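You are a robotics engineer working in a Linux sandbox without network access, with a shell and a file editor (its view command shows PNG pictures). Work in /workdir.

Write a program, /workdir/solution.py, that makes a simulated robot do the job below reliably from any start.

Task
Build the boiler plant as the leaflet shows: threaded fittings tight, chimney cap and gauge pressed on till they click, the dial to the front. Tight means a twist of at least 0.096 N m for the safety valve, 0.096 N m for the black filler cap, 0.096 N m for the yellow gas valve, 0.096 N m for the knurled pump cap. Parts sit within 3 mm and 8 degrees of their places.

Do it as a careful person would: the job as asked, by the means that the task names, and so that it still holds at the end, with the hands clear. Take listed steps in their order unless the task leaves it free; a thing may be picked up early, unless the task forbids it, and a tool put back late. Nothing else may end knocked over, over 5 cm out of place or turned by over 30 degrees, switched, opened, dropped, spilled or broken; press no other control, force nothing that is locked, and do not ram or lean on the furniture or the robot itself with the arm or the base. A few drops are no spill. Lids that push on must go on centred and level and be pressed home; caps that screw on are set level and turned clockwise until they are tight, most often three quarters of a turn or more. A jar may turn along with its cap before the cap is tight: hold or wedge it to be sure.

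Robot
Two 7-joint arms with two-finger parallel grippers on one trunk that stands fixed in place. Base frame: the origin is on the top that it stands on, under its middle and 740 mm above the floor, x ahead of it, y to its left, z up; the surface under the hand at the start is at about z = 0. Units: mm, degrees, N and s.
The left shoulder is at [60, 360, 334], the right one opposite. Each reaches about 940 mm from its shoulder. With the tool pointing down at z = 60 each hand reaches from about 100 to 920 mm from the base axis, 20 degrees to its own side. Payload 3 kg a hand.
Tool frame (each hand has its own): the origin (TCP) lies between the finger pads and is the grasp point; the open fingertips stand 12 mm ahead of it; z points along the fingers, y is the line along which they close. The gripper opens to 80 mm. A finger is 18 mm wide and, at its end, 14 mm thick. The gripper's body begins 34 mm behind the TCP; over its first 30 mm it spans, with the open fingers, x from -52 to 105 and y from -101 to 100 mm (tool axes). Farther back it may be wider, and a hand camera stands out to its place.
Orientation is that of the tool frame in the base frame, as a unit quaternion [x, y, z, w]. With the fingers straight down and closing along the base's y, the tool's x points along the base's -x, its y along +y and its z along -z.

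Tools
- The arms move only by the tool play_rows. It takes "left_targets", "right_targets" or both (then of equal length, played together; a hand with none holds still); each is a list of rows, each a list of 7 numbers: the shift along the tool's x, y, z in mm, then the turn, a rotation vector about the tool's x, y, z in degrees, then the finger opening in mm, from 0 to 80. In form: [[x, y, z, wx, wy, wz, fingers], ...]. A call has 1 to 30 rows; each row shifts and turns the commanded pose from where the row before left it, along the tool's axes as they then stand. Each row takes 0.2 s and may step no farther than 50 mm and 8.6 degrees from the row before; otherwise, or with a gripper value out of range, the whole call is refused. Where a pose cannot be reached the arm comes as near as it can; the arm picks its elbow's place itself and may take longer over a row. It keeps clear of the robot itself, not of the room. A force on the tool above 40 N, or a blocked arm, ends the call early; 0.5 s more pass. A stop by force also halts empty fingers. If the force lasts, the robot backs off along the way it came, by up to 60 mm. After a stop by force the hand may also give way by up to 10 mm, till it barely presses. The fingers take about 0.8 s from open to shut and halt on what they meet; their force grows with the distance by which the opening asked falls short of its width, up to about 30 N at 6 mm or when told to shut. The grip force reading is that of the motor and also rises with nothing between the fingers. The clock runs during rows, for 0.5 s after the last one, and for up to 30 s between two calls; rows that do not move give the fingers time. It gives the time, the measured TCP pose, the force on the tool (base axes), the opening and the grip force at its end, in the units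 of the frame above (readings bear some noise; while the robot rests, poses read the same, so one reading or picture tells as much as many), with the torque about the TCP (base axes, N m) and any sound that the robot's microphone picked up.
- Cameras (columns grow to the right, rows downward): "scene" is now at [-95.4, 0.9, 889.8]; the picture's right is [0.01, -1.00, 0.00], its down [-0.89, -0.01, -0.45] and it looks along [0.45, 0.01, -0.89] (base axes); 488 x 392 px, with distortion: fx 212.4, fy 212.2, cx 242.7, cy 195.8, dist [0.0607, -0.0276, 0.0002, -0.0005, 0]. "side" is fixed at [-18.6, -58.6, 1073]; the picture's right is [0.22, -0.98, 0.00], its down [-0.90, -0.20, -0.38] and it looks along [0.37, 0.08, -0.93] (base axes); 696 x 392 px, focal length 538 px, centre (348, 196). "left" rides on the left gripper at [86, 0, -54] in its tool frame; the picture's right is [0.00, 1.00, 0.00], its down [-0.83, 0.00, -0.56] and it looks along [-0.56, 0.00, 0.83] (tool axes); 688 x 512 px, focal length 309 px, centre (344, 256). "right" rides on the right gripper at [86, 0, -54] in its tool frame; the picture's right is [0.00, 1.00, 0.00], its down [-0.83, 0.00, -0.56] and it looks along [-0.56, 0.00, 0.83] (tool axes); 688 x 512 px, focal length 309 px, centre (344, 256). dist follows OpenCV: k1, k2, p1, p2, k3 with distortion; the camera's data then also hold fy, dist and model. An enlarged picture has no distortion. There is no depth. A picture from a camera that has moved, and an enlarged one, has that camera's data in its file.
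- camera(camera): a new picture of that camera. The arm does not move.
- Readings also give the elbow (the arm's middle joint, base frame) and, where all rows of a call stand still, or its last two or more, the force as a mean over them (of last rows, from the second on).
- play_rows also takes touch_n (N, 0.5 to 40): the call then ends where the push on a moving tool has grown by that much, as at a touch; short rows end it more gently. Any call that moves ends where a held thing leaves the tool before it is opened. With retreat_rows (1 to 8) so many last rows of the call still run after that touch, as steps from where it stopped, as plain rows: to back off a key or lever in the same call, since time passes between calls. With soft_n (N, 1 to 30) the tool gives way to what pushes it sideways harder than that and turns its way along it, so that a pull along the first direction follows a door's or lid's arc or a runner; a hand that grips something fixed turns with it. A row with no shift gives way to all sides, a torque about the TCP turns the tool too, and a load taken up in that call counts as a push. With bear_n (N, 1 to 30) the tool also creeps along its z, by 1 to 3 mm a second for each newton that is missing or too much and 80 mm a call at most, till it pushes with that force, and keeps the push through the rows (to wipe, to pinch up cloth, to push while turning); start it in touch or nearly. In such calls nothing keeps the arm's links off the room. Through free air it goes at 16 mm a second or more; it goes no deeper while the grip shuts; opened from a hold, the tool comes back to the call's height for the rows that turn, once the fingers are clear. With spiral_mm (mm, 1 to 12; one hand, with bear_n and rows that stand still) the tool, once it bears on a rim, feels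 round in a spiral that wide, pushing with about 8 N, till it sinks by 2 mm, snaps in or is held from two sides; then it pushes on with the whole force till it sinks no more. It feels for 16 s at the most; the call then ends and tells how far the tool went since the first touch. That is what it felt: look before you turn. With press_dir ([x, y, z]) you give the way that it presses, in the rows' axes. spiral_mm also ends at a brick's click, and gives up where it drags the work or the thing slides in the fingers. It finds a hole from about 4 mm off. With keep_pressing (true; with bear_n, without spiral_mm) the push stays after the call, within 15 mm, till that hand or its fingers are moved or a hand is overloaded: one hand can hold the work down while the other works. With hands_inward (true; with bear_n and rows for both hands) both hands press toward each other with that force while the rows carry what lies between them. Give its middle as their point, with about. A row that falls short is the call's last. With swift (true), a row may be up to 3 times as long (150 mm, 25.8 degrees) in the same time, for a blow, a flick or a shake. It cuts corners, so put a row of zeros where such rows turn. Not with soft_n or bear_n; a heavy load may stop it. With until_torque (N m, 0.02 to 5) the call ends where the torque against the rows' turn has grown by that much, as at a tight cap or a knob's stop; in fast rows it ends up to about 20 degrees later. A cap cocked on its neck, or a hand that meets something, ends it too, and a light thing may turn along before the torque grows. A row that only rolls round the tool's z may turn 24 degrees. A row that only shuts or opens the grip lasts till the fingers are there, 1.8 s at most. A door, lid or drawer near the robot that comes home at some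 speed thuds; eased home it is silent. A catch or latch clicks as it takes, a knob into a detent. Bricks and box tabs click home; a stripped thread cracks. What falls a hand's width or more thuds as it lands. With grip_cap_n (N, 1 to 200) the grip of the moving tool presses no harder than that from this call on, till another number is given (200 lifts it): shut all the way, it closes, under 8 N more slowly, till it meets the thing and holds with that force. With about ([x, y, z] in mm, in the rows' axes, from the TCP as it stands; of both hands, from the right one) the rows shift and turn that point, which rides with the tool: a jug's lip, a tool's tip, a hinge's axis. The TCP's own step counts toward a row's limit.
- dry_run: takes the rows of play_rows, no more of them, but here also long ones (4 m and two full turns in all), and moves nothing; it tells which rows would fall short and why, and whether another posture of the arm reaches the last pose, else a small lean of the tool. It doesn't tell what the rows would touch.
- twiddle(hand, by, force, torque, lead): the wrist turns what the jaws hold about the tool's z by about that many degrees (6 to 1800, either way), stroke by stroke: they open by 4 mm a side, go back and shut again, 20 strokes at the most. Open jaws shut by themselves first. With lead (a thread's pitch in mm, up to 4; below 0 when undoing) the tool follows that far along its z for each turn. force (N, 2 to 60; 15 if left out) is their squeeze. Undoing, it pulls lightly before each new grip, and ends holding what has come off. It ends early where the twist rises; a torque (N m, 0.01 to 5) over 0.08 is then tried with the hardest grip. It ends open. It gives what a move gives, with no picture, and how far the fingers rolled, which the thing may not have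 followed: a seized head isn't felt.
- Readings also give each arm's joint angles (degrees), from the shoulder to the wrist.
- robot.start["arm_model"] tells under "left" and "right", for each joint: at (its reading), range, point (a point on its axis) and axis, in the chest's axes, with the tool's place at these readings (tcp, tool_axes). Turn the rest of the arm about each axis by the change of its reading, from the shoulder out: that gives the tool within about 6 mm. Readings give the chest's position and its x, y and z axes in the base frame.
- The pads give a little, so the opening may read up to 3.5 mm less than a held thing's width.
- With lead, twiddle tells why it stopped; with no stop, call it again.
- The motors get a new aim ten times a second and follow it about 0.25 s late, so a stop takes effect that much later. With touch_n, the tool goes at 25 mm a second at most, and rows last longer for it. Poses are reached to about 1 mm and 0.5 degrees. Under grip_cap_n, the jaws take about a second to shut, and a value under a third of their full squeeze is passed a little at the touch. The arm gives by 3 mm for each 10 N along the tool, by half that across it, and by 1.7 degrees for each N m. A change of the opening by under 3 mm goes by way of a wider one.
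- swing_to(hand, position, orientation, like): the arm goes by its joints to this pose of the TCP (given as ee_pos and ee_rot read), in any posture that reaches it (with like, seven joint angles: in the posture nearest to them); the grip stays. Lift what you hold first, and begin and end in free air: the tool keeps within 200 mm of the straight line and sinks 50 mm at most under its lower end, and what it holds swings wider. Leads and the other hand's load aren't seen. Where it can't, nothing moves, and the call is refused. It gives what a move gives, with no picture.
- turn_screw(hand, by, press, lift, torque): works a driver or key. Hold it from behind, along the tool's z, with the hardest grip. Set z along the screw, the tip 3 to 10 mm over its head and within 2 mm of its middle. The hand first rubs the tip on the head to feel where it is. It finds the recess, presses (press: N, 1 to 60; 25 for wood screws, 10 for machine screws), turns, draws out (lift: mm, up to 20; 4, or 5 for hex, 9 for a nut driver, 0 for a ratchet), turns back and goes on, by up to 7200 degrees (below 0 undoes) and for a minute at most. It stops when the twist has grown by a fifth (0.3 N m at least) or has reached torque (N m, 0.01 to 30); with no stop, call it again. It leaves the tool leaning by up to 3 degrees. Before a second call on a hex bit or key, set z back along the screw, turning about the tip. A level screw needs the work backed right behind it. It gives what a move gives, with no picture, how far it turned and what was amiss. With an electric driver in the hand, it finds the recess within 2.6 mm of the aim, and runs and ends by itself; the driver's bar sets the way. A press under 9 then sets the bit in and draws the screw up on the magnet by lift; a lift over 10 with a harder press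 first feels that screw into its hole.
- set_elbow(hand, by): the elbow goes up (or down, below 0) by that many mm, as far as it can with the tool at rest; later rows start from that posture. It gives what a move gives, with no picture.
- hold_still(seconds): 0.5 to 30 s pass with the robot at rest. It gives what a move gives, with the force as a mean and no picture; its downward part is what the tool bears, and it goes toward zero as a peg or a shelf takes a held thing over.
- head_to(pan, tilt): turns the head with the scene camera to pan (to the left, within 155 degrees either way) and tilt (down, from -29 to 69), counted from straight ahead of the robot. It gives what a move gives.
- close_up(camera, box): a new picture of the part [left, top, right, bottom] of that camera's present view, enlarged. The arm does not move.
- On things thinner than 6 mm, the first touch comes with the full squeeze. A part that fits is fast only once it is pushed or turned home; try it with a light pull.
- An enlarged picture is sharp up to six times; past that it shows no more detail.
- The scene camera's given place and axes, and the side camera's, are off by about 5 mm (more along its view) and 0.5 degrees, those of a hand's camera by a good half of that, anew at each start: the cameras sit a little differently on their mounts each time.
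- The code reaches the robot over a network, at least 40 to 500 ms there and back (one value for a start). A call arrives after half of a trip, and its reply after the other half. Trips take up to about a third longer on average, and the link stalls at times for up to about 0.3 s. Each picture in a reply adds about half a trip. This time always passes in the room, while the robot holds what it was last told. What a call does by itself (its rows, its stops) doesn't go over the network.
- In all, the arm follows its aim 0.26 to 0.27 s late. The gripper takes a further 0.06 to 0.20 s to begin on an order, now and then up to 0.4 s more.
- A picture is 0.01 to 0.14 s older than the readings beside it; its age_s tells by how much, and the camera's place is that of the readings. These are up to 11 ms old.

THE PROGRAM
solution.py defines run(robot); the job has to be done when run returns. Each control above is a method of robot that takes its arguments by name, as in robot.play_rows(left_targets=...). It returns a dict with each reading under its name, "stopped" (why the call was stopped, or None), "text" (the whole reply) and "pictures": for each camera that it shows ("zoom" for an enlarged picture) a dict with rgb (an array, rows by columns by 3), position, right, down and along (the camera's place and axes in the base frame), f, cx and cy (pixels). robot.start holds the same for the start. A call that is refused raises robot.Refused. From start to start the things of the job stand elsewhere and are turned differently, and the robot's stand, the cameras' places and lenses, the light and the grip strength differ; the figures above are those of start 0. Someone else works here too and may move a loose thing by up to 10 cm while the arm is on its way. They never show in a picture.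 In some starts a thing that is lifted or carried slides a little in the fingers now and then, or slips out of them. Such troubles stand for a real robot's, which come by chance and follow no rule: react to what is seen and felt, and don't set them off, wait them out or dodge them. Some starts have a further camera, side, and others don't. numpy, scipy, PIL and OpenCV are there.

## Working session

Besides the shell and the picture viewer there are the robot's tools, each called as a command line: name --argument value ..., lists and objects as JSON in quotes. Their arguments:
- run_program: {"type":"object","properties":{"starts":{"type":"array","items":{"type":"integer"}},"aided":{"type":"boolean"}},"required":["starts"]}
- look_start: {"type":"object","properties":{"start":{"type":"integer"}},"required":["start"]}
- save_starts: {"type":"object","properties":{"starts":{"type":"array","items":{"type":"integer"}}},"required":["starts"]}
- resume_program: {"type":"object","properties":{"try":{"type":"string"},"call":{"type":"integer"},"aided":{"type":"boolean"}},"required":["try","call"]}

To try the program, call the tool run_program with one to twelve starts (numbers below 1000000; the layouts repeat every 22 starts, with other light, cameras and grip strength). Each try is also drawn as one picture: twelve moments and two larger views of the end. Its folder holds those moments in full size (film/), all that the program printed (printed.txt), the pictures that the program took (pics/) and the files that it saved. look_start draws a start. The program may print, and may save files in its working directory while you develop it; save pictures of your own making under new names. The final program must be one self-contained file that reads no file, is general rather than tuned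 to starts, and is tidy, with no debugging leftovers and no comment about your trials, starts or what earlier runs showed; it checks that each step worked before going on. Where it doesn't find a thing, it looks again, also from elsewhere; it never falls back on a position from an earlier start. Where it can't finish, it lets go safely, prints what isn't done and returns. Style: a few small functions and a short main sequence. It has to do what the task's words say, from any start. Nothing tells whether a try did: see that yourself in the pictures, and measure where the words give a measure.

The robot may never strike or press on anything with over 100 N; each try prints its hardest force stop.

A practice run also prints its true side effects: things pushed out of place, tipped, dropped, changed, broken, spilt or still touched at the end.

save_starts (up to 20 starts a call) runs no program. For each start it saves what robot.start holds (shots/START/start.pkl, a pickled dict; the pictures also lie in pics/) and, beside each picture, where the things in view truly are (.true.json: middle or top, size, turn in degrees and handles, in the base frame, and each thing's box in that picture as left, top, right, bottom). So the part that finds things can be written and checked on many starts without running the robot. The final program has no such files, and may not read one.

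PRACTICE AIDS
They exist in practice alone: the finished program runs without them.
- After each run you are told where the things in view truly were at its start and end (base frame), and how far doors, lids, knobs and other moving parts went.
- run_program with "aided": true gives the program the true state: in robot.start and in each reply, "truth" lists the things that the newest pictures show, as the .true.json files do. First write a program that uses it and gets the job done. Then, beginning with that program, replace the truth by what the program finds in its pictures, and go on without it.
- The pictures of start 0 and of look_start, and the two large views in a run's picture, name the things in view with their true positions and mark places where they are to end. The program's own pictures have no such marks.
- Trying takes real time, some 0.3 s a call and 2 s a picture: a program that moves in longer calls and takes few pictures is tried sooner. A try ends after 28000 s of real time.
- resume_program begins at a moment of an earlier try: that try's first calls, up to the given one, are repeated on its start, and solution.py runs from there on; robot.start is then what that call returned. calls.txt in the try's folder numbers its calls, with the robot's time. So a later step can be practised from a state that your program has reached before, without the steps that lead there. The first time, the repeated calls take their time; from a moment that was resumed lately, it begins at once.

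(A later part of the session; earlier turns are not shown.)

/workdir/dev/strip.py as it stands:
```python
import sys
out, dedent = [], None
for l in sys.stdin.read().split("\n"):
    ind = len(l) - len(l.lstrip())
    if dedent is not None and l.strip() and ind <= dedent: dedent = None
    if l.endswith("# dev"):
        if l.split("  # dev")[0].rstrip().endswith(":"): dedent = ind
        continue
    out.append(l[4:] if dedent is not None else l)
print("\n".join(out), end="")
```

View /workdir/tmp/ends1.png

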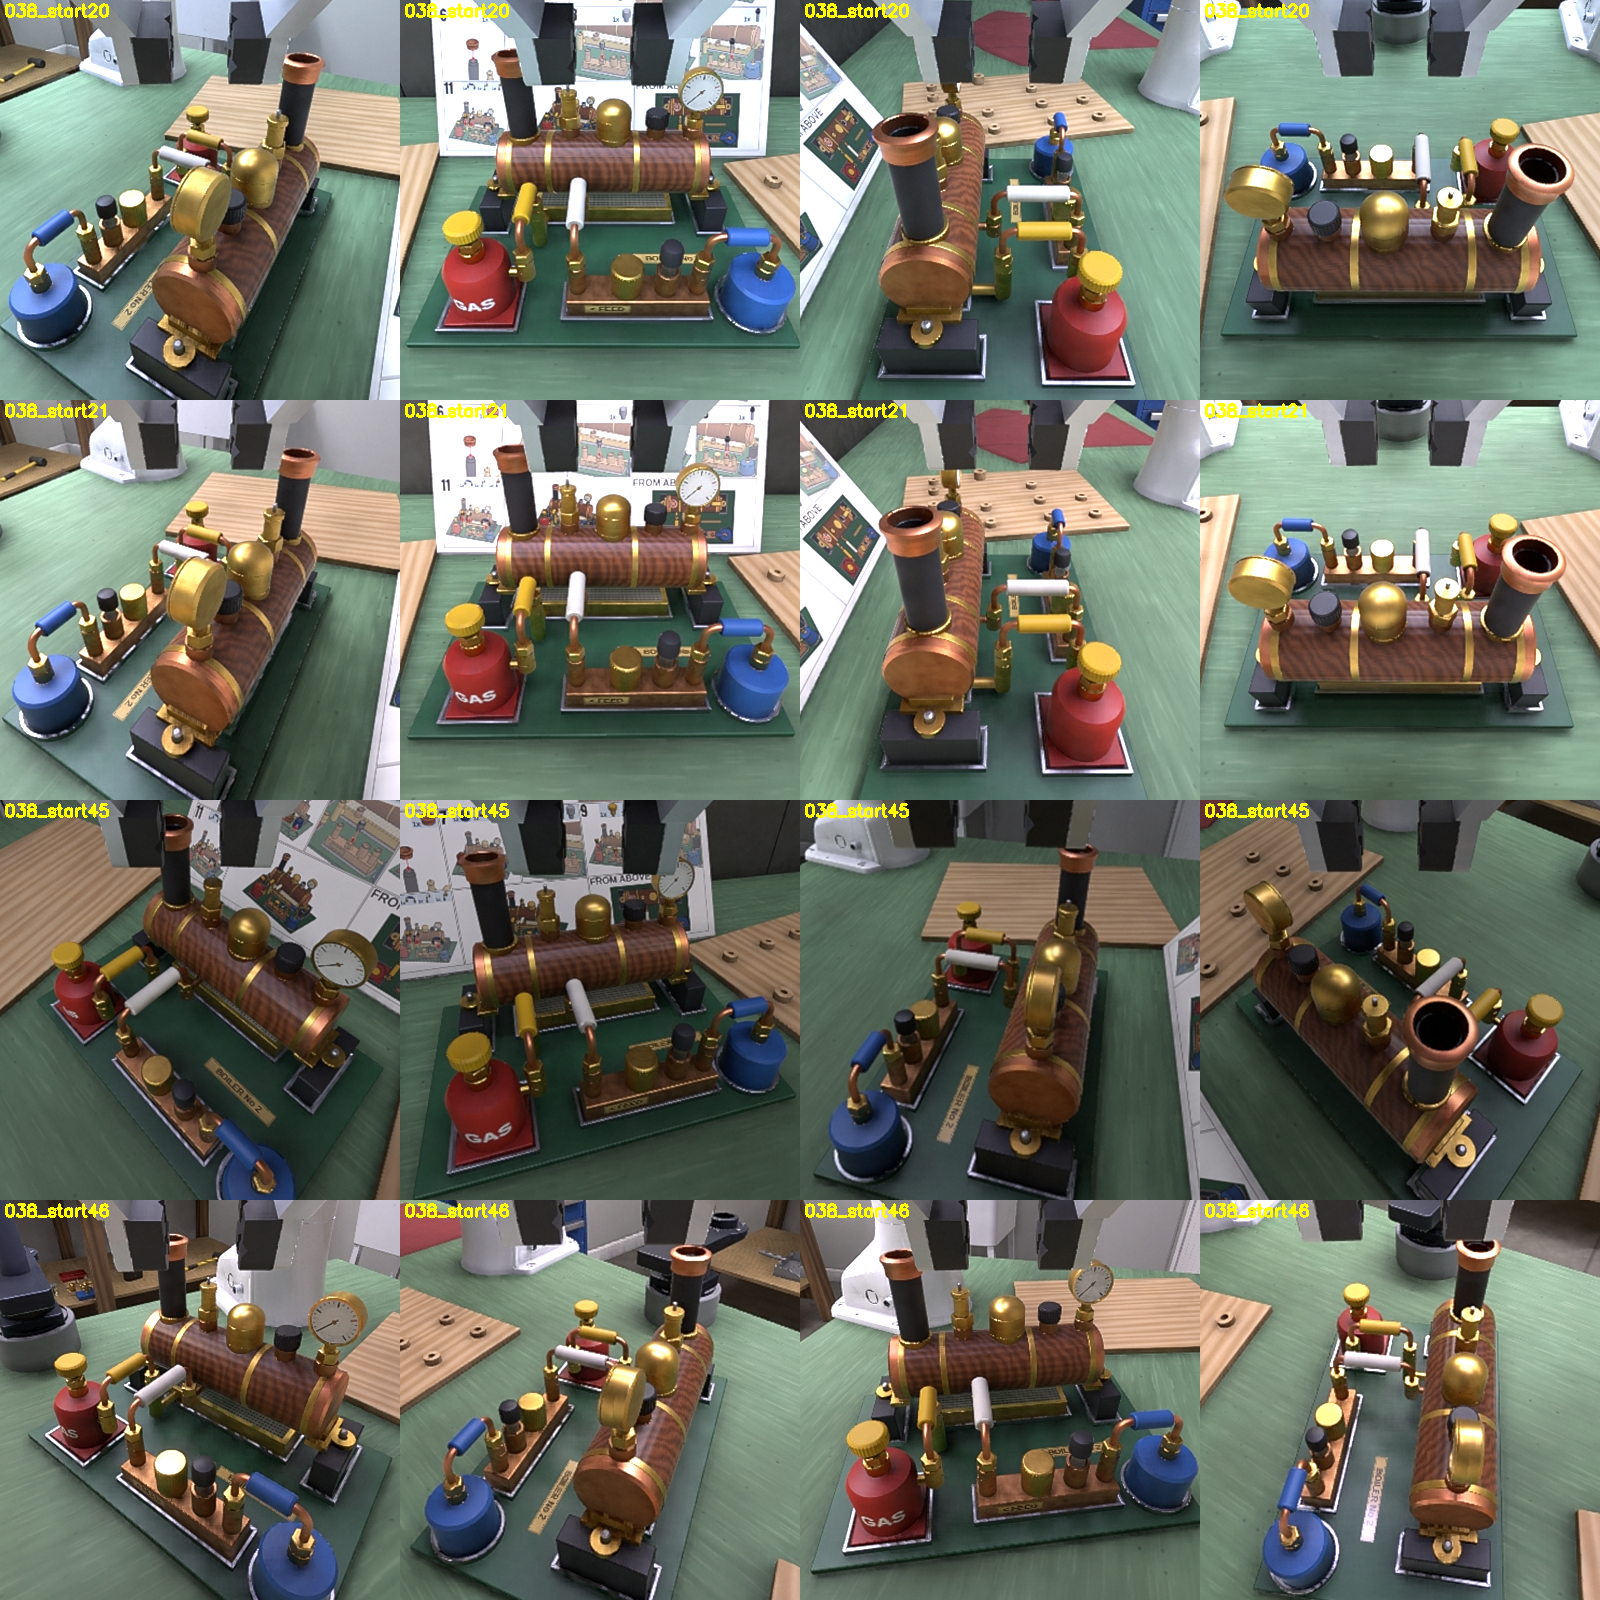

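```bash
cd /workdir && ls && cat build.sh && wc -l src/* && cat src/70_skills*
```

```text
__pycache__
bak
build.sh
data
dev
limits
pics
resume.txt
runs
shots
solution.py
src
start0
tmp
#!/bin/bash
# build.sh [extra file]: dev build with hooks; build.sh final: tidy build
cd /workdir
if [ "$1" = final ]; then cat src/*.py | python3 dev/strip.py > solution.py
else cat src/*.py dev/hooks.py $1 > solution.py; fi
python3 -m py_compile solution.py && wc -l solution.py
    86 src/00_head.py
   155 src/10_shapes.py
   184 src/20_kit.py
    94 src/25_room.py
   230 src/40_arm.py
   110 src/45_view.py
   115 src/50_edges.py
   297 src/55_colours.py
   299 src/60_grasp.py
   279 src/70_skills.py
   161 src/90_main.py
  2010 total


# ---------------------------------------------------------------- taking, setting and fastening parts

SEATED = play(1.5, 0.5, 0.4, 1)
STILL, TIGHT, MOST_TURNING = [[0.0] * 7], 0.12, 2000


def near_its_place(part, within=10):
    return all(host is PLATE or host.built for host in part.hosts) and apart(part.pose, part.place)[0] < within


def nearest_twin(part, pose, to):
    twins = pose @ part.twins
    return twins[apart(twins, to)[1].argmin()]


def best_fit(part, starts, stiffness, views, reaches):
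    """Gives a part the pose, fitted from one of these starts, that its outline bears out best; returns how well."""
    fits = []
    for part.pose in starts:
        fits.append((fit_outlines(stiffness, views, reaches)[part][0], part.pose))
    support, part.pose = max(fits, key=lambda fit: fit[0])
    return support


def fit_askew(part, views):
    """Fits a part that may be somewhat shifted, tilted or turned from where it is thought to be."""
    steps = np.r_[np.zeros((1, 6)), np.diag([4, 4, 4, 10, 10, 18]), -np.diag([4, 4, 4, 10, 10, 18])]
    best_fit(part, nudge(part.pose, steps, part.middle), {part: LOOSE}, views, (5, 3, 1.5))
    return fit_outlines({part: LOOSE}, views, (2, 1))[part][0]


def sits(part, views):
    """Whether the pictures show a part at its place, or on its thread above it. If so, it is given that pose."""
    if not near_its_place(part):
        return False
    believed = part.pose
    starts = believed, nearest_twin(part, shift(z=part.thread * (not part.fast)) @ part.place, believed)
    support = best_fit(part, starts, {part: play(2, 2, 2, 3), **dict.fromkeys(part.hosts, SEATED)}, views, (3, 2, 1))
    pose, askew = part.pose, fit_askew(part, views) if support < 0.33 else 0
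    if askew > support + 0.06:
        support, pose = askew, part.pose
    error = inv(nearest_twin(part, part.place, pose)) @ pose
    (x, y, z), turned = error[:3, 3], np.linalg.norm(rotvec(error) * [1, 1, not part.round])
    highest = 1.6 if part.fast else 2.2 + part.thread
    good = support > (0.18 if part.fast else 0.23) and np.hypot(x, y) < 2.2 and -2.5 < z < highest and turned < 5
    note("sits" if good else "SITS NOT", part.name, support, error[:3, 3], rotvec(error) * [1, 1, not part.round], askew)  # dev
    part.pose = pose if good else believed
    return good


def right_way_round(part, views):
    """Turns a part end for end if its whole outline speaks for that: a stud is too small to tell by colours."""
    poses, fits = part.pose @ frame(part.shape.heart) @ SIDES[:2] @ frame(-part.shape.heart), []
    if Relief([part]).depth(carry(poses[1], part.shape.corners), 0).max() < 5:
        for part.pose in poses:
            support, length = fit_outlines({part: play(1, 1, 1, 1)}, views, (2, 1), most=2000)[part]
            fits.append(((support - 0.15) * length, part.pose))
        note("  flip", [round(fit[0]) for fit in fits])  # dev
        part.pose = max(fits, key=lambda fit: fit[0])[1]


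def settle(part, views):
    """Settles the pose of a loose part from close pictures of it."""
    expected, part.pose = part.pose, None
    for view in views:
        read_colours(view, standing())
    if not (views and settle_on(part, expected, views)):
        part.pose = expected
        outlined = views and fit_askew(part, views) > 0.3
        if not outlined or explained(part, part.pose[None], views)[0] < -0.03 * part.shape.area:
            part.pose = expected
            raise Lost(part)
        part.trust = fit_outlines({part: LOOSE}, views, (1,))[part][0], -9.0  # dev
    right_way_round(part, views)
    if angle(part.pose[:3, 2], UP) < 4:
        part.pose = frame(part.middle) @ turn("z", rotvec(part.pose)[2]) @ frame(-part.shape.middle)
        fit_outlines({part: play(3, 3, 0.3, 10)}, views, (2, 1))
    note("inspect", part.name, "%.2f %.2f" % part.trust, part.middle.round(), "tilt %.0f" % angle(part.pose[:3, 2], UP), off(part, expected))  # dev


def clear_of(part, hold):
    """The step back along the tool that frees the open fingers of a part."""
    inside = carry(hold, part.shape.cloud)
    return shift(z=inside[abs(inside[:, 0]) < 15, 2].min() - 22)


def way_over(arm, goal, relief, before=()):
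    """A way to bring the held part over a goal, if there is one, and the tool's pose for each height over it."""
    for _ in range(3 if len(arm.load.twins) > 1 else 1):
        twist, cost = stance(arm, arm.load, arm.hold, arm.width, goal, relief)

        def above(height):
            return shift(z=height) @ goal.pose() @ twist @ inv(arm.hold)

        path = arm.way_to(above(goal.depth + 22), relief, [above(0)], before) if cost < BARRED + 60 else None
        if path is not None:
            break
    return path, above


def can_carry(part, grasp):
    """Whether the hand that is over a part could take it on to the grasp's goal."""
    arm, tool = grasp.arm, part.pose @ grasp.pose
    arm.load, arm.hold, arm.width = part, inv(grasp.pose), grasp.width
    path, _ = way_over(arm, grasp.goal, Relief([part]), [tool, shift(z=25) @ tool])
    arm.load = None
    if path is None:
        arm.refused.append(tool)
    return path is not None


def come_over(part, choose_grasp, whim):
    """Brings a hand over a part, set for the first chosen grasp that its arm can see through; none if there is none."""
    for more in range(8):
        grasp = choose_grasp(part, whim + more // 3)
        if not grasp:
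            break
        note("PLAN", part.name, grasp.cost, grasp.arm.side, grasp.width, grasp.opening, grasp.pose[:3, 3], "lean %.0f" % angle((part.pose @ grasp.pose)[:3, 2], -UP), [h.name for h in grasp.goal.hosts] if grasp.goal else grasp.stroke)  # dev
        arm, tool, relief = grasp.arm, part.pose @ grasp.pose, Relief()
        arm.other.park(relief)
        arm.opening = grasp.opening
        if arm.drive(arm.way_to(tool @ clear_of(part, inv(grasp.pose)), relief, [tool])):
            if not grasp.goal or can_carry(part, grasp):
                return grasp
    note("NOGRASP", part.name, part.middle.round())  # dev
    return None


def take_hold(part, grasp, views):
    """Makes sure that the part is still under the hand, and closes the fingers on it."""
    arm, back, expected = grasp.arm, clear_of(part, inv(grasp.pose)), part.pose
    view, near = View(arm, part.middle, part.shape.radius + 12), play(3, 1, 1, 0.1 if part.round else 3)
    support, length = fit_outlines({part: near}, [view], (3, 1.5))[part]
    note("hover", part.name, support, length, off(part, expected))  # dev
    if support < 0.17 and length > 20:
        part.pose = expected
        raise Lost(part)
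    fit_outlines({part: near}, views + [view], (2, 1))
    goal = part.pose @ grasp.pose
    arm.go(goal @ back @ shift(z=6), 5)
    if arm.go(goal, 5, touch_n=5) and apart(arm.pose, goal)[0] > 3:
        arm.go(arm.pose @ back)
        raise Trouble(f"the hand met something on its way to the {part.name}")
    x, y, z = (inv(arm.pose) @ goal)[:3, 3]
    arm.width, arm.hold = arm.grip(0), shift(x, 0, z) @ inv(grasp.pose)
    note("gripped", part.name, arm.width, grasp.width, x, y, z, arm.reads("grip_force"))  # dev
    if not -4.5 < arm.width - grasp.width < 2.5:
        let_go(arm, part, max(grasp.opening, min(arm.width + 6, 80)))
        raise Trouble(f"the fingers did not close on the {part.name} as they should")


def let_go(arm, part, opening=None):
    arm.load = None
    arm.grip(opening or arm.reads("opening") + RELEASE[1] + 1)
    arm.go(arm.pose @ clear_of(part, arm.hold), 10)


def lift(arm, part):
    """Lifts the held part, unless it slips or is fast to something; one that is clicked on is turned to the front."""
    on_its_place = bool(part.finish) and near_its_place(part, 6)
    start, arm.origin, arm.load, part.pose = arm.pose, part.pose, part, None
    stuck = arm.go(shift(z=25) @ start, 5, touch_n=3 if on_its_place else 12)
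    part.fast = bool(stuck) and on_its_place and part.finish == "click"
    heavy = arm.reads("wrist_force")[2] < -2.7 - part.shape.radius / 20
    if stuck or heavy or abs(arm.reads("opening") - arm.width) > 3.5:
        arm.go(start, 3, **({} if stuck else {"touch_n": 3}))
        if part.fast and not part.round:
            arm.follow(arc(arm.pose, part.place[:3, 3], rotvec(arm.origin @ inv(part.place))[2]), until_torque=0.1)
        part.pose = arm.pose @ arm.hold if stuck else arm.origin
        let_go(arm, part, min(arm.width + RELEASE[1] + 1, 80))
        raise Trouble(f"the {part.name} does not come away with the hand")


def sight_load(arm, goal, helped, reaches):
    """Finds how the held part lies in the hand, where it may have slid, and where its hosts are."""
    part, expected = arm.load, arm.pose @ arm.hold
    centre = (goal.pose()[:3, 3] + UP * goal.depth + carry(expected, [part.shape.middle])[0]) / 2
    views = [View(each, centre, part.shape.radius + 25) for each in ([arm, arm.other] if helped else [arm])]
    before = {host: host.pose for host in goal.hosts}  # dev
    in_hand, fits = play((3, 0.4), 3, (1.5, 6), 2, arm.pose), []
    for down, swing in itertools.product((0, 7, 14), (0, -14, 14)):
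        part.pose = shift(z=-down) @ arm.pose @ turn("y", swing) @ arm.hold
        support, _ = fit_outlines({part: in_hand}, views, reaches, most=200)[part]
        fits.append((support - 0.004 * (down + abs(swing)), part.pose))
        if fits[0][0] > 0.42 or len(reaches) < 3:
            break
    part.pose = max(fits, key=lambda fit: fit[0])[1]
    support = fit_outlines({part: in_hand, **dict.fromkeys(goal.hosts, SEATED)}, views, reaches)
    note("sight", part.name, "%.2f %d" % support[part], len(views), len(fits), (inv(arm.pose) @ part.pose @ inv(expected) @ arm.pose)[:3, 3], rotvec(inv(arm.pose) @ part.pose @ inv(expected) @ arm.pose), *["| %.2f %s" % (support[h][0], off(h, before[h])) for h in goal.hosts])  # dev
    arm.hold, part.pose = inv(arm.pose) @ part.pose if support[part][0] > 0.17 else arm.hold, None
    for host in goal.hosts:
        if support[host][0] < 0.17 and support[host][1] > 40:
            raise Lost(host)


def line_up(arm, goal, above):
    """Brings the held part right over its goal, as both hands' cameras see it."""
    arm.go(above(goal.depth + 12), 4, touch_n=4)
    mouth = goal.pose()[:3, 3] + UP * (goal.depth + 3)
    helped = close_look(mouth, arm.load.shape.radius + 25, [(arm.pose @ LENS)[:3, 3]], arms=[arm.other],
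                        targets=mouth + np.outer([0, 15], UP))
    try:
        sight_load(arm, goal, helped, (6, 3, 1.5, 1))
        arm.go(above(goal.depth + 5), 4)
        sight_load(arm, goal, helped, (2, 1))
    finally:
        if helped:
            arm.other.withdraw()
    arm.go(above(goal.depth + 1.5), 3)


def insert(arm, goal, above):
    """Lowers the held part into or onto its goal, feeling for it if need be; tells whether it went home."""
    part = arm.load
    arm.go(above(-2), 2, touch_n=5)
    down = (-arm.pose[2, :3]).tolist()
    note("lowered", part.name, (arm.pose - above(0))[:3, 3])  # dev
    if (arm.pose - above(0))[2, 3] > 2:
        arm.play(STILL * 10, bear_n=8, spiral_mm=3, press_dir=down)
        note("spiral", part.name, (arm.pose - above(0))[:3, 3])  # dev
    home = (arm.pose - above(0))[2, 3] < 2.2
    if home and goal.finish == "click":
        for force in (10, 16, 24):
            if force == 10 or not part.fast:
                arm.play(STILL * 6, bear_n=force, press_dir=down)
        return part.fast
    if home and goal.finish == "screw":
        arm.follow(arc(arm.pose, goal.pose()[:3, 3], 15), until_torque=0.1)
    return home or part.fast


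def put(arm, goal):
    """Brings the held part to its goal, sets it there and lets go."""
    part, (path, above) = arm.load, way_over(arm, goal, Relief())
    if not arm.drive(path):
        raise OutOfReach(f"the {arm.side} arm cannot bring the {part.name} where it should")
    if goal.hosts:
        for _ in range(3):
            line_up(arm, goal, above)
            if insert(arm, goal, above):
                break
            arm.go(shift(z=goal.depth + 16) @ arm.pose, 5)
        else:
            raise Trouble(f"the {part.name} does not go home")
    else:
        arm.go(above(-5), 3, touch_n=3)
    part.pose = arm.pose @ arm.hold
    let_go(arm, part)


def arc(pose, centre, degrees):
    """Poses, a row apart, that turn a pose clockwise about the upright through a point."""
    angles = np.linspace(0, -degrees, max(int(abs(degrees) / 7.5) + 2, 5 * (degrees > 0)))[1:]
    return nudge(pose, np.outer(angles, [0, 0, 0, 0, 0, 1]), centre)


def tighten(part, views, whim):
    """Turns a part on its thread till three of the last five strokes meet more than the twist asked for early on."""
    grasp = come_over(part, turning_grasp, whim)
    if not grasp:
        raise Trouble(f"there is no room to turn the {part.name}")
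    take_hold(part, grasp, views)
    arm, centre, start, resisted = grasp.arm, part.pose[:3, 3], part.pose @ grasp.pose, []
    for number in range(MOST_TURNING // grasp.stroke):
        stopped = arm.follow(arc(arm.pose, centre, grasp.stroke), until_torque=TIGHT)
        turned = rotvec(start @ inv(arm.pose))[2]
        resisted.append("torque" in (stopped or "") and turned < max(0.6 * grasp.stroke, 25))
        note("stroke", number, turned, "T", arm.reads("torque")[2], "F", arm.reads("wrist_force"), sum(resisted[-5:]))  # dev
        if sum(resisted[-5:]) == 3:
            part.fast = True
            break
        back = arm.rows(arc(nudge(start, [0, 0, 0, 0, 0, -turned], centre), centre, -turned))
        arm.play([[*row[:6], grasp.opening] for row in STILL + back] + STILL)
    MARGIN_TEST(arm, grasp, start, centre, turned)  # dev
    let_go(arm, part, grasp.opening)
    if not part.fast:
        raise Trouble(f"the {part.name} does not come tight")
```

```bash
cd /workdir && cat src/40_arm* && cat src/25_room*
```

```text
# ---------------------------------------------------------------- the arms

ARMS, READINGS = [], {}
TOOL_DOWN, HUB = turn("y", 180), np.array([420, 0])


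class Trouble(Exception):
    """A step did not work out."""


class OutOfReach(Trouble):
    """The arm has no way to bring what it holds to a goal."""


class Lost(Trouble):
    """A thing is no longer where it was known to be; its pose tells where to begin looking."""

    def __init__(self, thing):
        super().__init__(f"the {thing.name} is not where it was")
        self.thing = thing


def paced(path, step=45):
    """Poses along a path, a row apart, eased at both ends."""
    far, turned = apart(path[:-1], path[1:])
    way = np.r_[0, np.cumsum(np.maximum(far / step, turned / 8) + 1e-6)]
    count = np.arange(int(way[-1]) + 3) + 0.5
    pace = np.minimum(np.minimum(count, count[::-1]), 2)
    at = np.interp(np.cumsum(pace) / pace.sum() * way[-1], way, np.arange(len(path)))
    k = np.minimum(at.astype(int), len(path) - 2)
    return blend(path[k], path[k + 1], at - k)


def ball_gap(balls, others):
    """The least gap between each set of balls (x, y, z, radius) and some others."""
    between = np.linalg.norm(balls[..., None, :3] - others[:, :3], axis=-1) - balls[..., None, 3] - others[:, 3]
    return between.min((-1, -2))


class Arm:
    """One arm with its gripper and camera, and the part that it holds (with that part's pose in the hand)."""

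    def __init__(self, robot, side):
        model, chest = robot.start["arm_model"][side], np.array(robot.start["chest position"])
        self.robot, self.side, self.opening, self.load, self.hold = robot, side, 80.0, None, None
        self.sign = 1 if side == "left" else -1
        self.zero, (self.low, self.high) = np.array(model["at"]), np.transpose(model["range"])
        self.high[3] += 3  # by swinging its elbow the arm reaches as far in as if it could fold a little more
        self.joints, self.axes = model["point"] + chest, unit(np.array(model["axis"]))
        self.tool, self.mount = frame(model["tcp"] + chest, np.transpose(model["tool_axes"])), HERE
        self.home = shift(370, 580 * self.sign, 360) @ turn("z", 35 * self.sign) @ TOOL_DOWN
        self.refused, self.trail = [], self.pose[None]

    def reads(self, name):
        return np.array(READINGS[f"{self.side}_{name}"], float)

    @property
    def pose(self):
        return frame(self.reads("ee_pos"), Rotation.from_quat(self.reads("ee_rot")).as_matrix())

    @property
    def other(self):
        return ARMS[ARMS[0] is self]

    @property
    def parked(self):
        return apart(self.pose, self.home)[0] < 20

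    def links(self, angles):
        """How each link has moved from the model's posture at these joint angles."""
        turned = spin(((angles - self.zero)[..., None] * self.axes).reshape(-1, 3)).reshape(-1, 7, 4, 4)
        links = frame(self.joints) @ turned @ frame(-self.joints)
        for k in range(1, 7):
            links[:, k] = links[:, k - 1] @ links[:, k]
        return links

    def solve(self, poses):
        """Joint angles for each pose, and their strain: 0 is easy, from 10 on the pose is out of reach."""
        toward = poses[:, :3, 3] - 207 * poses[:, :3, 2] - self.joints[0]
        bearing = np.degrees(np.arctan2(toward[:, 1], toward[:, 0]))
        upright = poses[:, :2, 1] * [-1, 1] - poses[:, 1::-1, 0]
        roll = (self.sign * (np.degrees(np.arctan2(*upright.T)) - bearing) + 225) % 360 - 225
        easy = np.c_[-self.sign * bearing, np.tile([5, 0, 120, 0, 60], (len(poses), 1)), roll.clip(-200, 110)]
        angles = easy.copy()
        for left in range(14, -1, -1):
            links = self.links(angles)
            tool = links[:, 6] @ self.tool
            miss = np.c_[(poses - tool)[:, :3, 3] / 7, rotvec(poses @ inv(tool))]
            axes, points = ((links[..., :3, :3] @ v[..., None])[..., 0] for v in (self.axes, self.joints))
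            lever = np.radians(np.cross(axes, tool[:, None, :3, 3] - points - links[..., :3, 3])) / 7
            rates = np.concatenate([lever, axes], 2)
            ease = (easy - angles) * [0.1, 0, 0.3, 0, 0.1, 0, 0] * (left > 4)
            pull = np.linalg.solve(rates.transpose(0, 2, 1) @ rates + 0.003 * np.eye(6),
                                   miss[..., None] - rates.transpose(0, 2, 1) @ ease[..., None])
            step = (rates @ pull)[..., 0] + ease
            angles += step / np.maximum(abs(step).max(1, keepdims=True) / 25, 1)
            angles = angles.clip(self.low + 3, self.high - [3, 3, 3, 0, 3, 3, 3])
        spare = np.minimum(angles - self.low, self.high - angles)
        spare[:, 3] = np.minimum(spare[:, 3], angles[:, 3] - 30)
        strain = (np.maximum(1 - spare / 20, 0) ** 2).sum(1) * 8 + (angles[:, [2, 4]] ** 2).sum(1) / 8000
        return angles, strain + 100 * (np.linalg.norm(miss, axis=1) > 0.3)

    def balls(self, angles):
        """Balls (x, y, z, radius) that fill out the arm: upper arm, forearm, wrist, then the hand."""
        links = self.links(angles)
        joints = (links[..., :3, :3] @ self.joints[..., None])[..., 0] + links[..., :3, 3]
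        chain = np.array([[2, 2, 0, 0], [0, 4, 0, 0], *([0, 0, 4 - k, k] for k in range(5))])
        hand = carry(links[:, 6] @ self.tool, [(0, 0, -205), (0, 0, -135), (0, -62, -90), (0, 62, -70), (0, 0, -70),
                                               (88, 0, -66), (0, -35, -12), (0, 35, -12)])
        centres = np.concatenate([chain / 4 @ joints[:, [1, 2, 3, 4]], hand], 1)
        radii = [75, 75, 75, 70, 70, 70, 70, 62, 52, 62, 52, 52, 32, 34, 34]
        return np.concatenate([centres, np.broadcast_to(np.c_[radii], (len(links), len(radii), 1))], 2)

    @property
    def body(self):
        return self.balls(self.reads("joint angles"))[0]

    @property
    def solids(self):
        return [(PALM, self.pose)] + [(FINGER, pose) for pose in self.pose @ finger_poses(self.reads("opening"))]

    def strain(self, poses, relief):
        """Joint angles and strain for each pose, counting how near the arm comes to things, the wall and the robot."""
        angles, strain = self.solve(poses)
        balls = self.balls(angles)
        around = balls[:, 2:8, None, :3] + balls[:, 2:8, None, 3:] * spread(14)
        posts = post_room(around[:, -1]) - 10
        shoulder = ball_gap(balls, np.array([[*self.other.joints[1], 138]]))
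        strain += np.maximum(24 - np.min([posts, shoulder, wall_room(balls)], axis=0), 0) / 3
        for pose in self.refused[-15:]:
            far, turned = apart(poses, pose)
            strain += 12 * np.exp(-(far / 40) ** 2 - (turned / 20) ** 2)
        return angles, strain + np.maximum(relief.depth(around).max((1, 2)) + 20, 0) / 2

    def rows(self, poses, short=True):
        """The rows that lead through these poses; if they are to be short, long steps are split."""
        poses = np.array([self.pose, *poses])
        far, turned = apart(poses[:-1], poses[1:])
        counts = (short * np.maximum(far / 49, turned / 8.5)).astype(int) + 1
        k, nth = repeated(counts)
        poses = np.array([poses[0], *blend(poses[k], poses[k + 1], (nth + 1) / counts[k])])
        steps = inv(poses[:-1]) @ poses[1:]
        return np.c_[steps[:, :3, 3], rotvec(steps), np.full(len(steps), self.opening)].tolist()

    def play(self, rows, **options):
        """Plays rows of any number; tells why they stopped, if they did."""
        for first in range(0, len(rows), 30):
            READINGS.update(self.robot.play_rows(**{f"{self.side}_targets": rows[first:first + 30]}, **options))
            note_play(self, rows, options)  # dev
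            part = self.load
            if part and part.finish == "click" and "snap" in READINGS["text"]:
                part.fast = True
            if part and self.reads("opening") < 2:
                self.load, part.pose = None, self.pose @ self.hold
                raise Lost(part)
            if READINGS["stopped"]:
                return READINGS["stopped"]

    def follow(self, poses, **options):
        return self.play(self.rows(poses), **options)

    def go(self, goal, step=45, **options):
        """Moves straight to a pose."""
        return self.follow(paced(np.array([self.pose, goal]), step), **options)

    def grip(self, opening, **options):
        self.opening = float(opening)
        self.play([[0.0] * 6 + [self.opening]], **options)
        return self.reads("opening")

    def route(self, goal, relief, pull, start=None):
        """A way to a pose: up, across clear of the posts and all else, drawn toward the table's middle, and down."""
        now = self.reads("joint angles") if start is None else self.solve(start[None])[0][0]
        start, share = self.pose if start is None else start, np.linspace(-0.15, 1.15, 66).clip(0, 1)
        angles = now + share[:, None] * (self.solve(goal[None])[0] - now)
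        path = self.links(angles)[:, 6] @ self.tool
        path = path @ blend(inv(path[0]) @ start, inv(path[-1]) @ goal, share)
        points, inward = hand_points(self.opening), HUB - path[:, :2, 3]
        if self.load:
            points = np.concatenate([points, carry(self.hold, self.load.shape.cloud[::10])])
        push = np.outer(np.maximum(25 - wall_room(self.balls(angles)), 0), [-1, 0])
        push += pull * inward / np.linalg.norm(inward, axis=1, keepdims=True).clip(200)
        for post in POSTS[[0, 1, -1]]:
            room = post_room(carry(path, points[::6]), [post])
            push += unit(path[:, :2, 3] - post[:2]) * np.maximum(65 - room, 0)[:, None]
        path[:, :2, 3] += push * np.interp(np.arange(66), [0, 7, 58, 65], [0, 1, 1, 0])[:, None]
        moved = carry(path, points)
        lowest = 30 if self.load else 80
        height = path[:, 2, 3] + np.maximum(relief.depth(moved) + 16, lowest - moved[..., 2]).max(1).clip(0)
        path[:, 2, 3] = np.minimum(np.maximum.accumulate(height), np.maximum.accumulate(height[::-1])[::-1])
        legs = [np.array([start, path[0]]), path, np.array([path[-1], goal])]
        return np.concatenate([paced(leg) for leg in legs if leg is path or apart(*leg)[0] > 0.5])

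    def way_to(self, goal, relief, beyond=(), before=()):
        """The most direct way to a pose that the robot says it could go, after some poses and on to some others."""
        for pull in (0, 70, 150):
            path = self.route(goal, relief, pull, *before[-1:])
            rows = self.rows([*before, *path[::-(len(path) // 27 + 1)][::-1], *beyond], short=False)
            reply = self.robot.dry_run(**{f"{self.side}_targets": rows})["text"]
            note_dry(self, reply, [goal, *beyond][-1], len(rows), pull)  # dev
            if "short" not in reply:
                return path
        self.refused.append([goal, *beyond][-1])
        return None

    def drive(self, path):
        """Follows a way, if there is one, and tells whether it got to its end; if not, it goes back."""
        if path is None:
            return False
        self.trail = np.array([self.pose, *path])
        stopped = self.follow(path)
        note("travel", self.side, *apart(self.pose, path[-1]), self.reads("joint angles").round())  # dev
        if not stopped and np.less(apart(self.pose, path[-1]), (12, 3)).all():
            return True
        self.withdraw()
        self.refused.append(path[-1])
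        return False

    def withdraw(self):
        """Goes back the way that it last came."""
        far, turned = apart(self.trail, self.pose)
        self.follow(paced(np.array([self.pose, *self.trail[np.argmin(far + 5 * turned)::-1]])))

    def park(self, relief):
        """Goes to its own side, high over the table; where no way leads there, it first goes back."""
        if not self.parked and not self.drive(self.way_to(self.home, relief)):
            self.withdraw()
            self.follow(self.route(self.home, relief, 70))


# ---------------------------------------------------------------- room to move

LENS = shift(86, 0, -54) @ turn("y", -34) @ turn("z", 90)
PALM = Shape(block(WHITE, 18, 96, -44, -34), block(WHITE, 20, 102, -101, -40),
             block(BLACK, 17, 17, -77, -41, shift(-36)))
WRIST = Shape(block(BLACK, 14, 22, -12.5, 12.5, shift(91, 0, -63) @ turn("y", -33)), rod(WHITE, 46, -160, -101),
              block(BLACK, 34, 15, -97, -76, shift(54)), block(WHITE, 32, 45, -146, -104, shift(y=-45)),
              lathe(WHITE, [0, -101, 34, -101, 34, -88, 20, -40, 0, -40], np.diag([1, 3, 1, 1])),
              block(BLACK, 18, 32, -130, -101, shift(y=76)))
FINGER = Shape(block(BLACK, 9, 7.35, -6, 12, shift(y=7.35)), block(WHITE, 10, 6.5, -14, -4, shift(y=14.5)),
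               block(WHITE, 10.5, 7.25, -34, -14, shift(y=19.25)))
BODY_POINTS = np.concatenate([PALM.underside(6), WRIST.underside(10)])
SWEPT_POINTS = np.concatenate([BODY_POINTS, PALM.underside(14) - 40 * UP, WRIST.underside(16) - 40 * UP])
FINGER_POINTS = FINGER.underside(3.5)
HAND_CORNERS = np.array([(x, side * y, z) for side in (1, -1) for x, y, z in [
    *itertools.product((-9, 9), (3, 14), (12,)), (0, 26, -14), *itertools.product((-18, 18), (15, 55, 95), (-34,)),
    (-52, 16, -41), (-52, 16, -76), (96, 21, -46), (108, 21, -62), (-20, 101, -45), (20, 101, -45), (0, 101, -100),
    (-32, 32, -150)]])
POSTS = np.array([(62, 360, 80), (62, -360, 80), (10, 290, 70), (10, -290, 70), (0, 0, 62)])
POST_GAP = 18.5
POST_BALLS = np.array([(x, y, z, r) for x, y, r in POSTS for z in range(15, 100 if x == 10 else 400, 50)])
BENCH = np.array([[70, -680], [725, 760]])
MARGINS = np.array([0, 1, 2, 3, 5, 8, 13, 20])
CORNER, EXTENT = np.array([-250, -900]), np.array([1150, 1800])


def finger_poses(opening):
    return turn("z", [0, 180]) @ shift(y=opening / 2)


def finger_points(opening):
    return carry(finger_poses(opening), FINGER_POINTS).reshape(-1, 3)


def hand_points(opening):
    return np.concatenate([BODY_POINTS, finger_points(opening)])


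def post_room(points, posts=POSTS):
    """How far the nearest of these points stays from the robot's posts, which are widest a little over the table."""
    wider = np.interp(points[..., 2], [25, 28, 50, 80], [-12, 2, 2, 0])
    return np.min([(np.hypot(points[..., 0] - x, points[..., 1] - y) - wider).min(-1) - r for x, y, r in posts], axis=0)


def wall_room(balls):
    """How far the nearest of these balls stays from the wall behind the table."""
    return BENCH[1, 0] + 12 - (balls[..., 0] + balls[..., 3]).max(-1)


@lru_cache(60)
def height_patch(shape, pose):
    """A body from above: its first cell, and for each margin its height (in quarter mm) within that margin."""
    points = carry(np.reshape(pose, (4, 4)), shape.cloud)
    cells = np.clip(np.round(points[:, :2] - CORNER).astype(int), 25, EXTENT - 26)
    first = cells.min(0) - 22
    layers = [np.zeros(cells.max(0) - first + 23, np.int16)]
    np.maximum.at(layers[0], tuple((cells - first).T), (4 * points[:, 2]).astype(np.int16))
    layers[0] = cv2.morphologyEx(layers[0], cv2.MORPH_CLOSE, np.ones((3, 3), np.uint8))
    for r in np.diff(MARGINS):
        layers.append(cv2.dilate(layers[-1], cv2.getStructuringElement(cv2.MORPH_ELLIPSE, (2 * r + 1, 2 * r + 1))))
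    return first, np.stack(layers, -1)


class Relief:
    """The table from above, with the things found on it and a least height for what is not known yet."""

    def __init__(self, without=(), more=(), floor=0):
        self.heights = np.full((*EXTENT, len(MARGINS)), 4 * floor, np.int16)
        for thing, pose in [(t, t.pose) for t in standing() if t not in without] + list(more):
            (x, y), patch = height_patch(thing.shape, tuple(pose.ravel().round(3)))
            part = self.heights[x:x + len(patch), y:y + patch.shape[1]]
            np.maximum(part, patch, out=part)
        self.heights = self.heights.reshape(-1, len(MARGINS))

    def cells(self, points):
        x, y = (np.clip(points[..., k] + (0.5 - CORNER[k]), 0, EXTENT[k] - 1).astype(np.int32) for k in (0, 1))
        return x * EXTENT[1] + y

    def depth(self, points, margin=-1):
        """How far each point lies under the tops within a margin of it."""
        return self.heights[self.cells(points), margin] / 4 - points[..., 2]

    def room(self, poses, points):
        """For each pose, how near (up to the widest margin) the nearest of the points that it carries comes."""
        room, points = np.full(len(poses), float(MARGINS[-1])), points.astype("f4")
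        for first in range(0, len(poses), 100):
            moved = carry(poses[first:first + 100].astype("f4"), points)
            which, k = np.nonzero(self.depth(moved) > -MARGINS[-1])
            near = moved[which, k]
            above = near[:, 2:] - self.heights[self.cells(near)] / np.float32(4)
            np.minimum.at(room, first + which, np.minimum(above, MARGINS).max(1))
        return room
```

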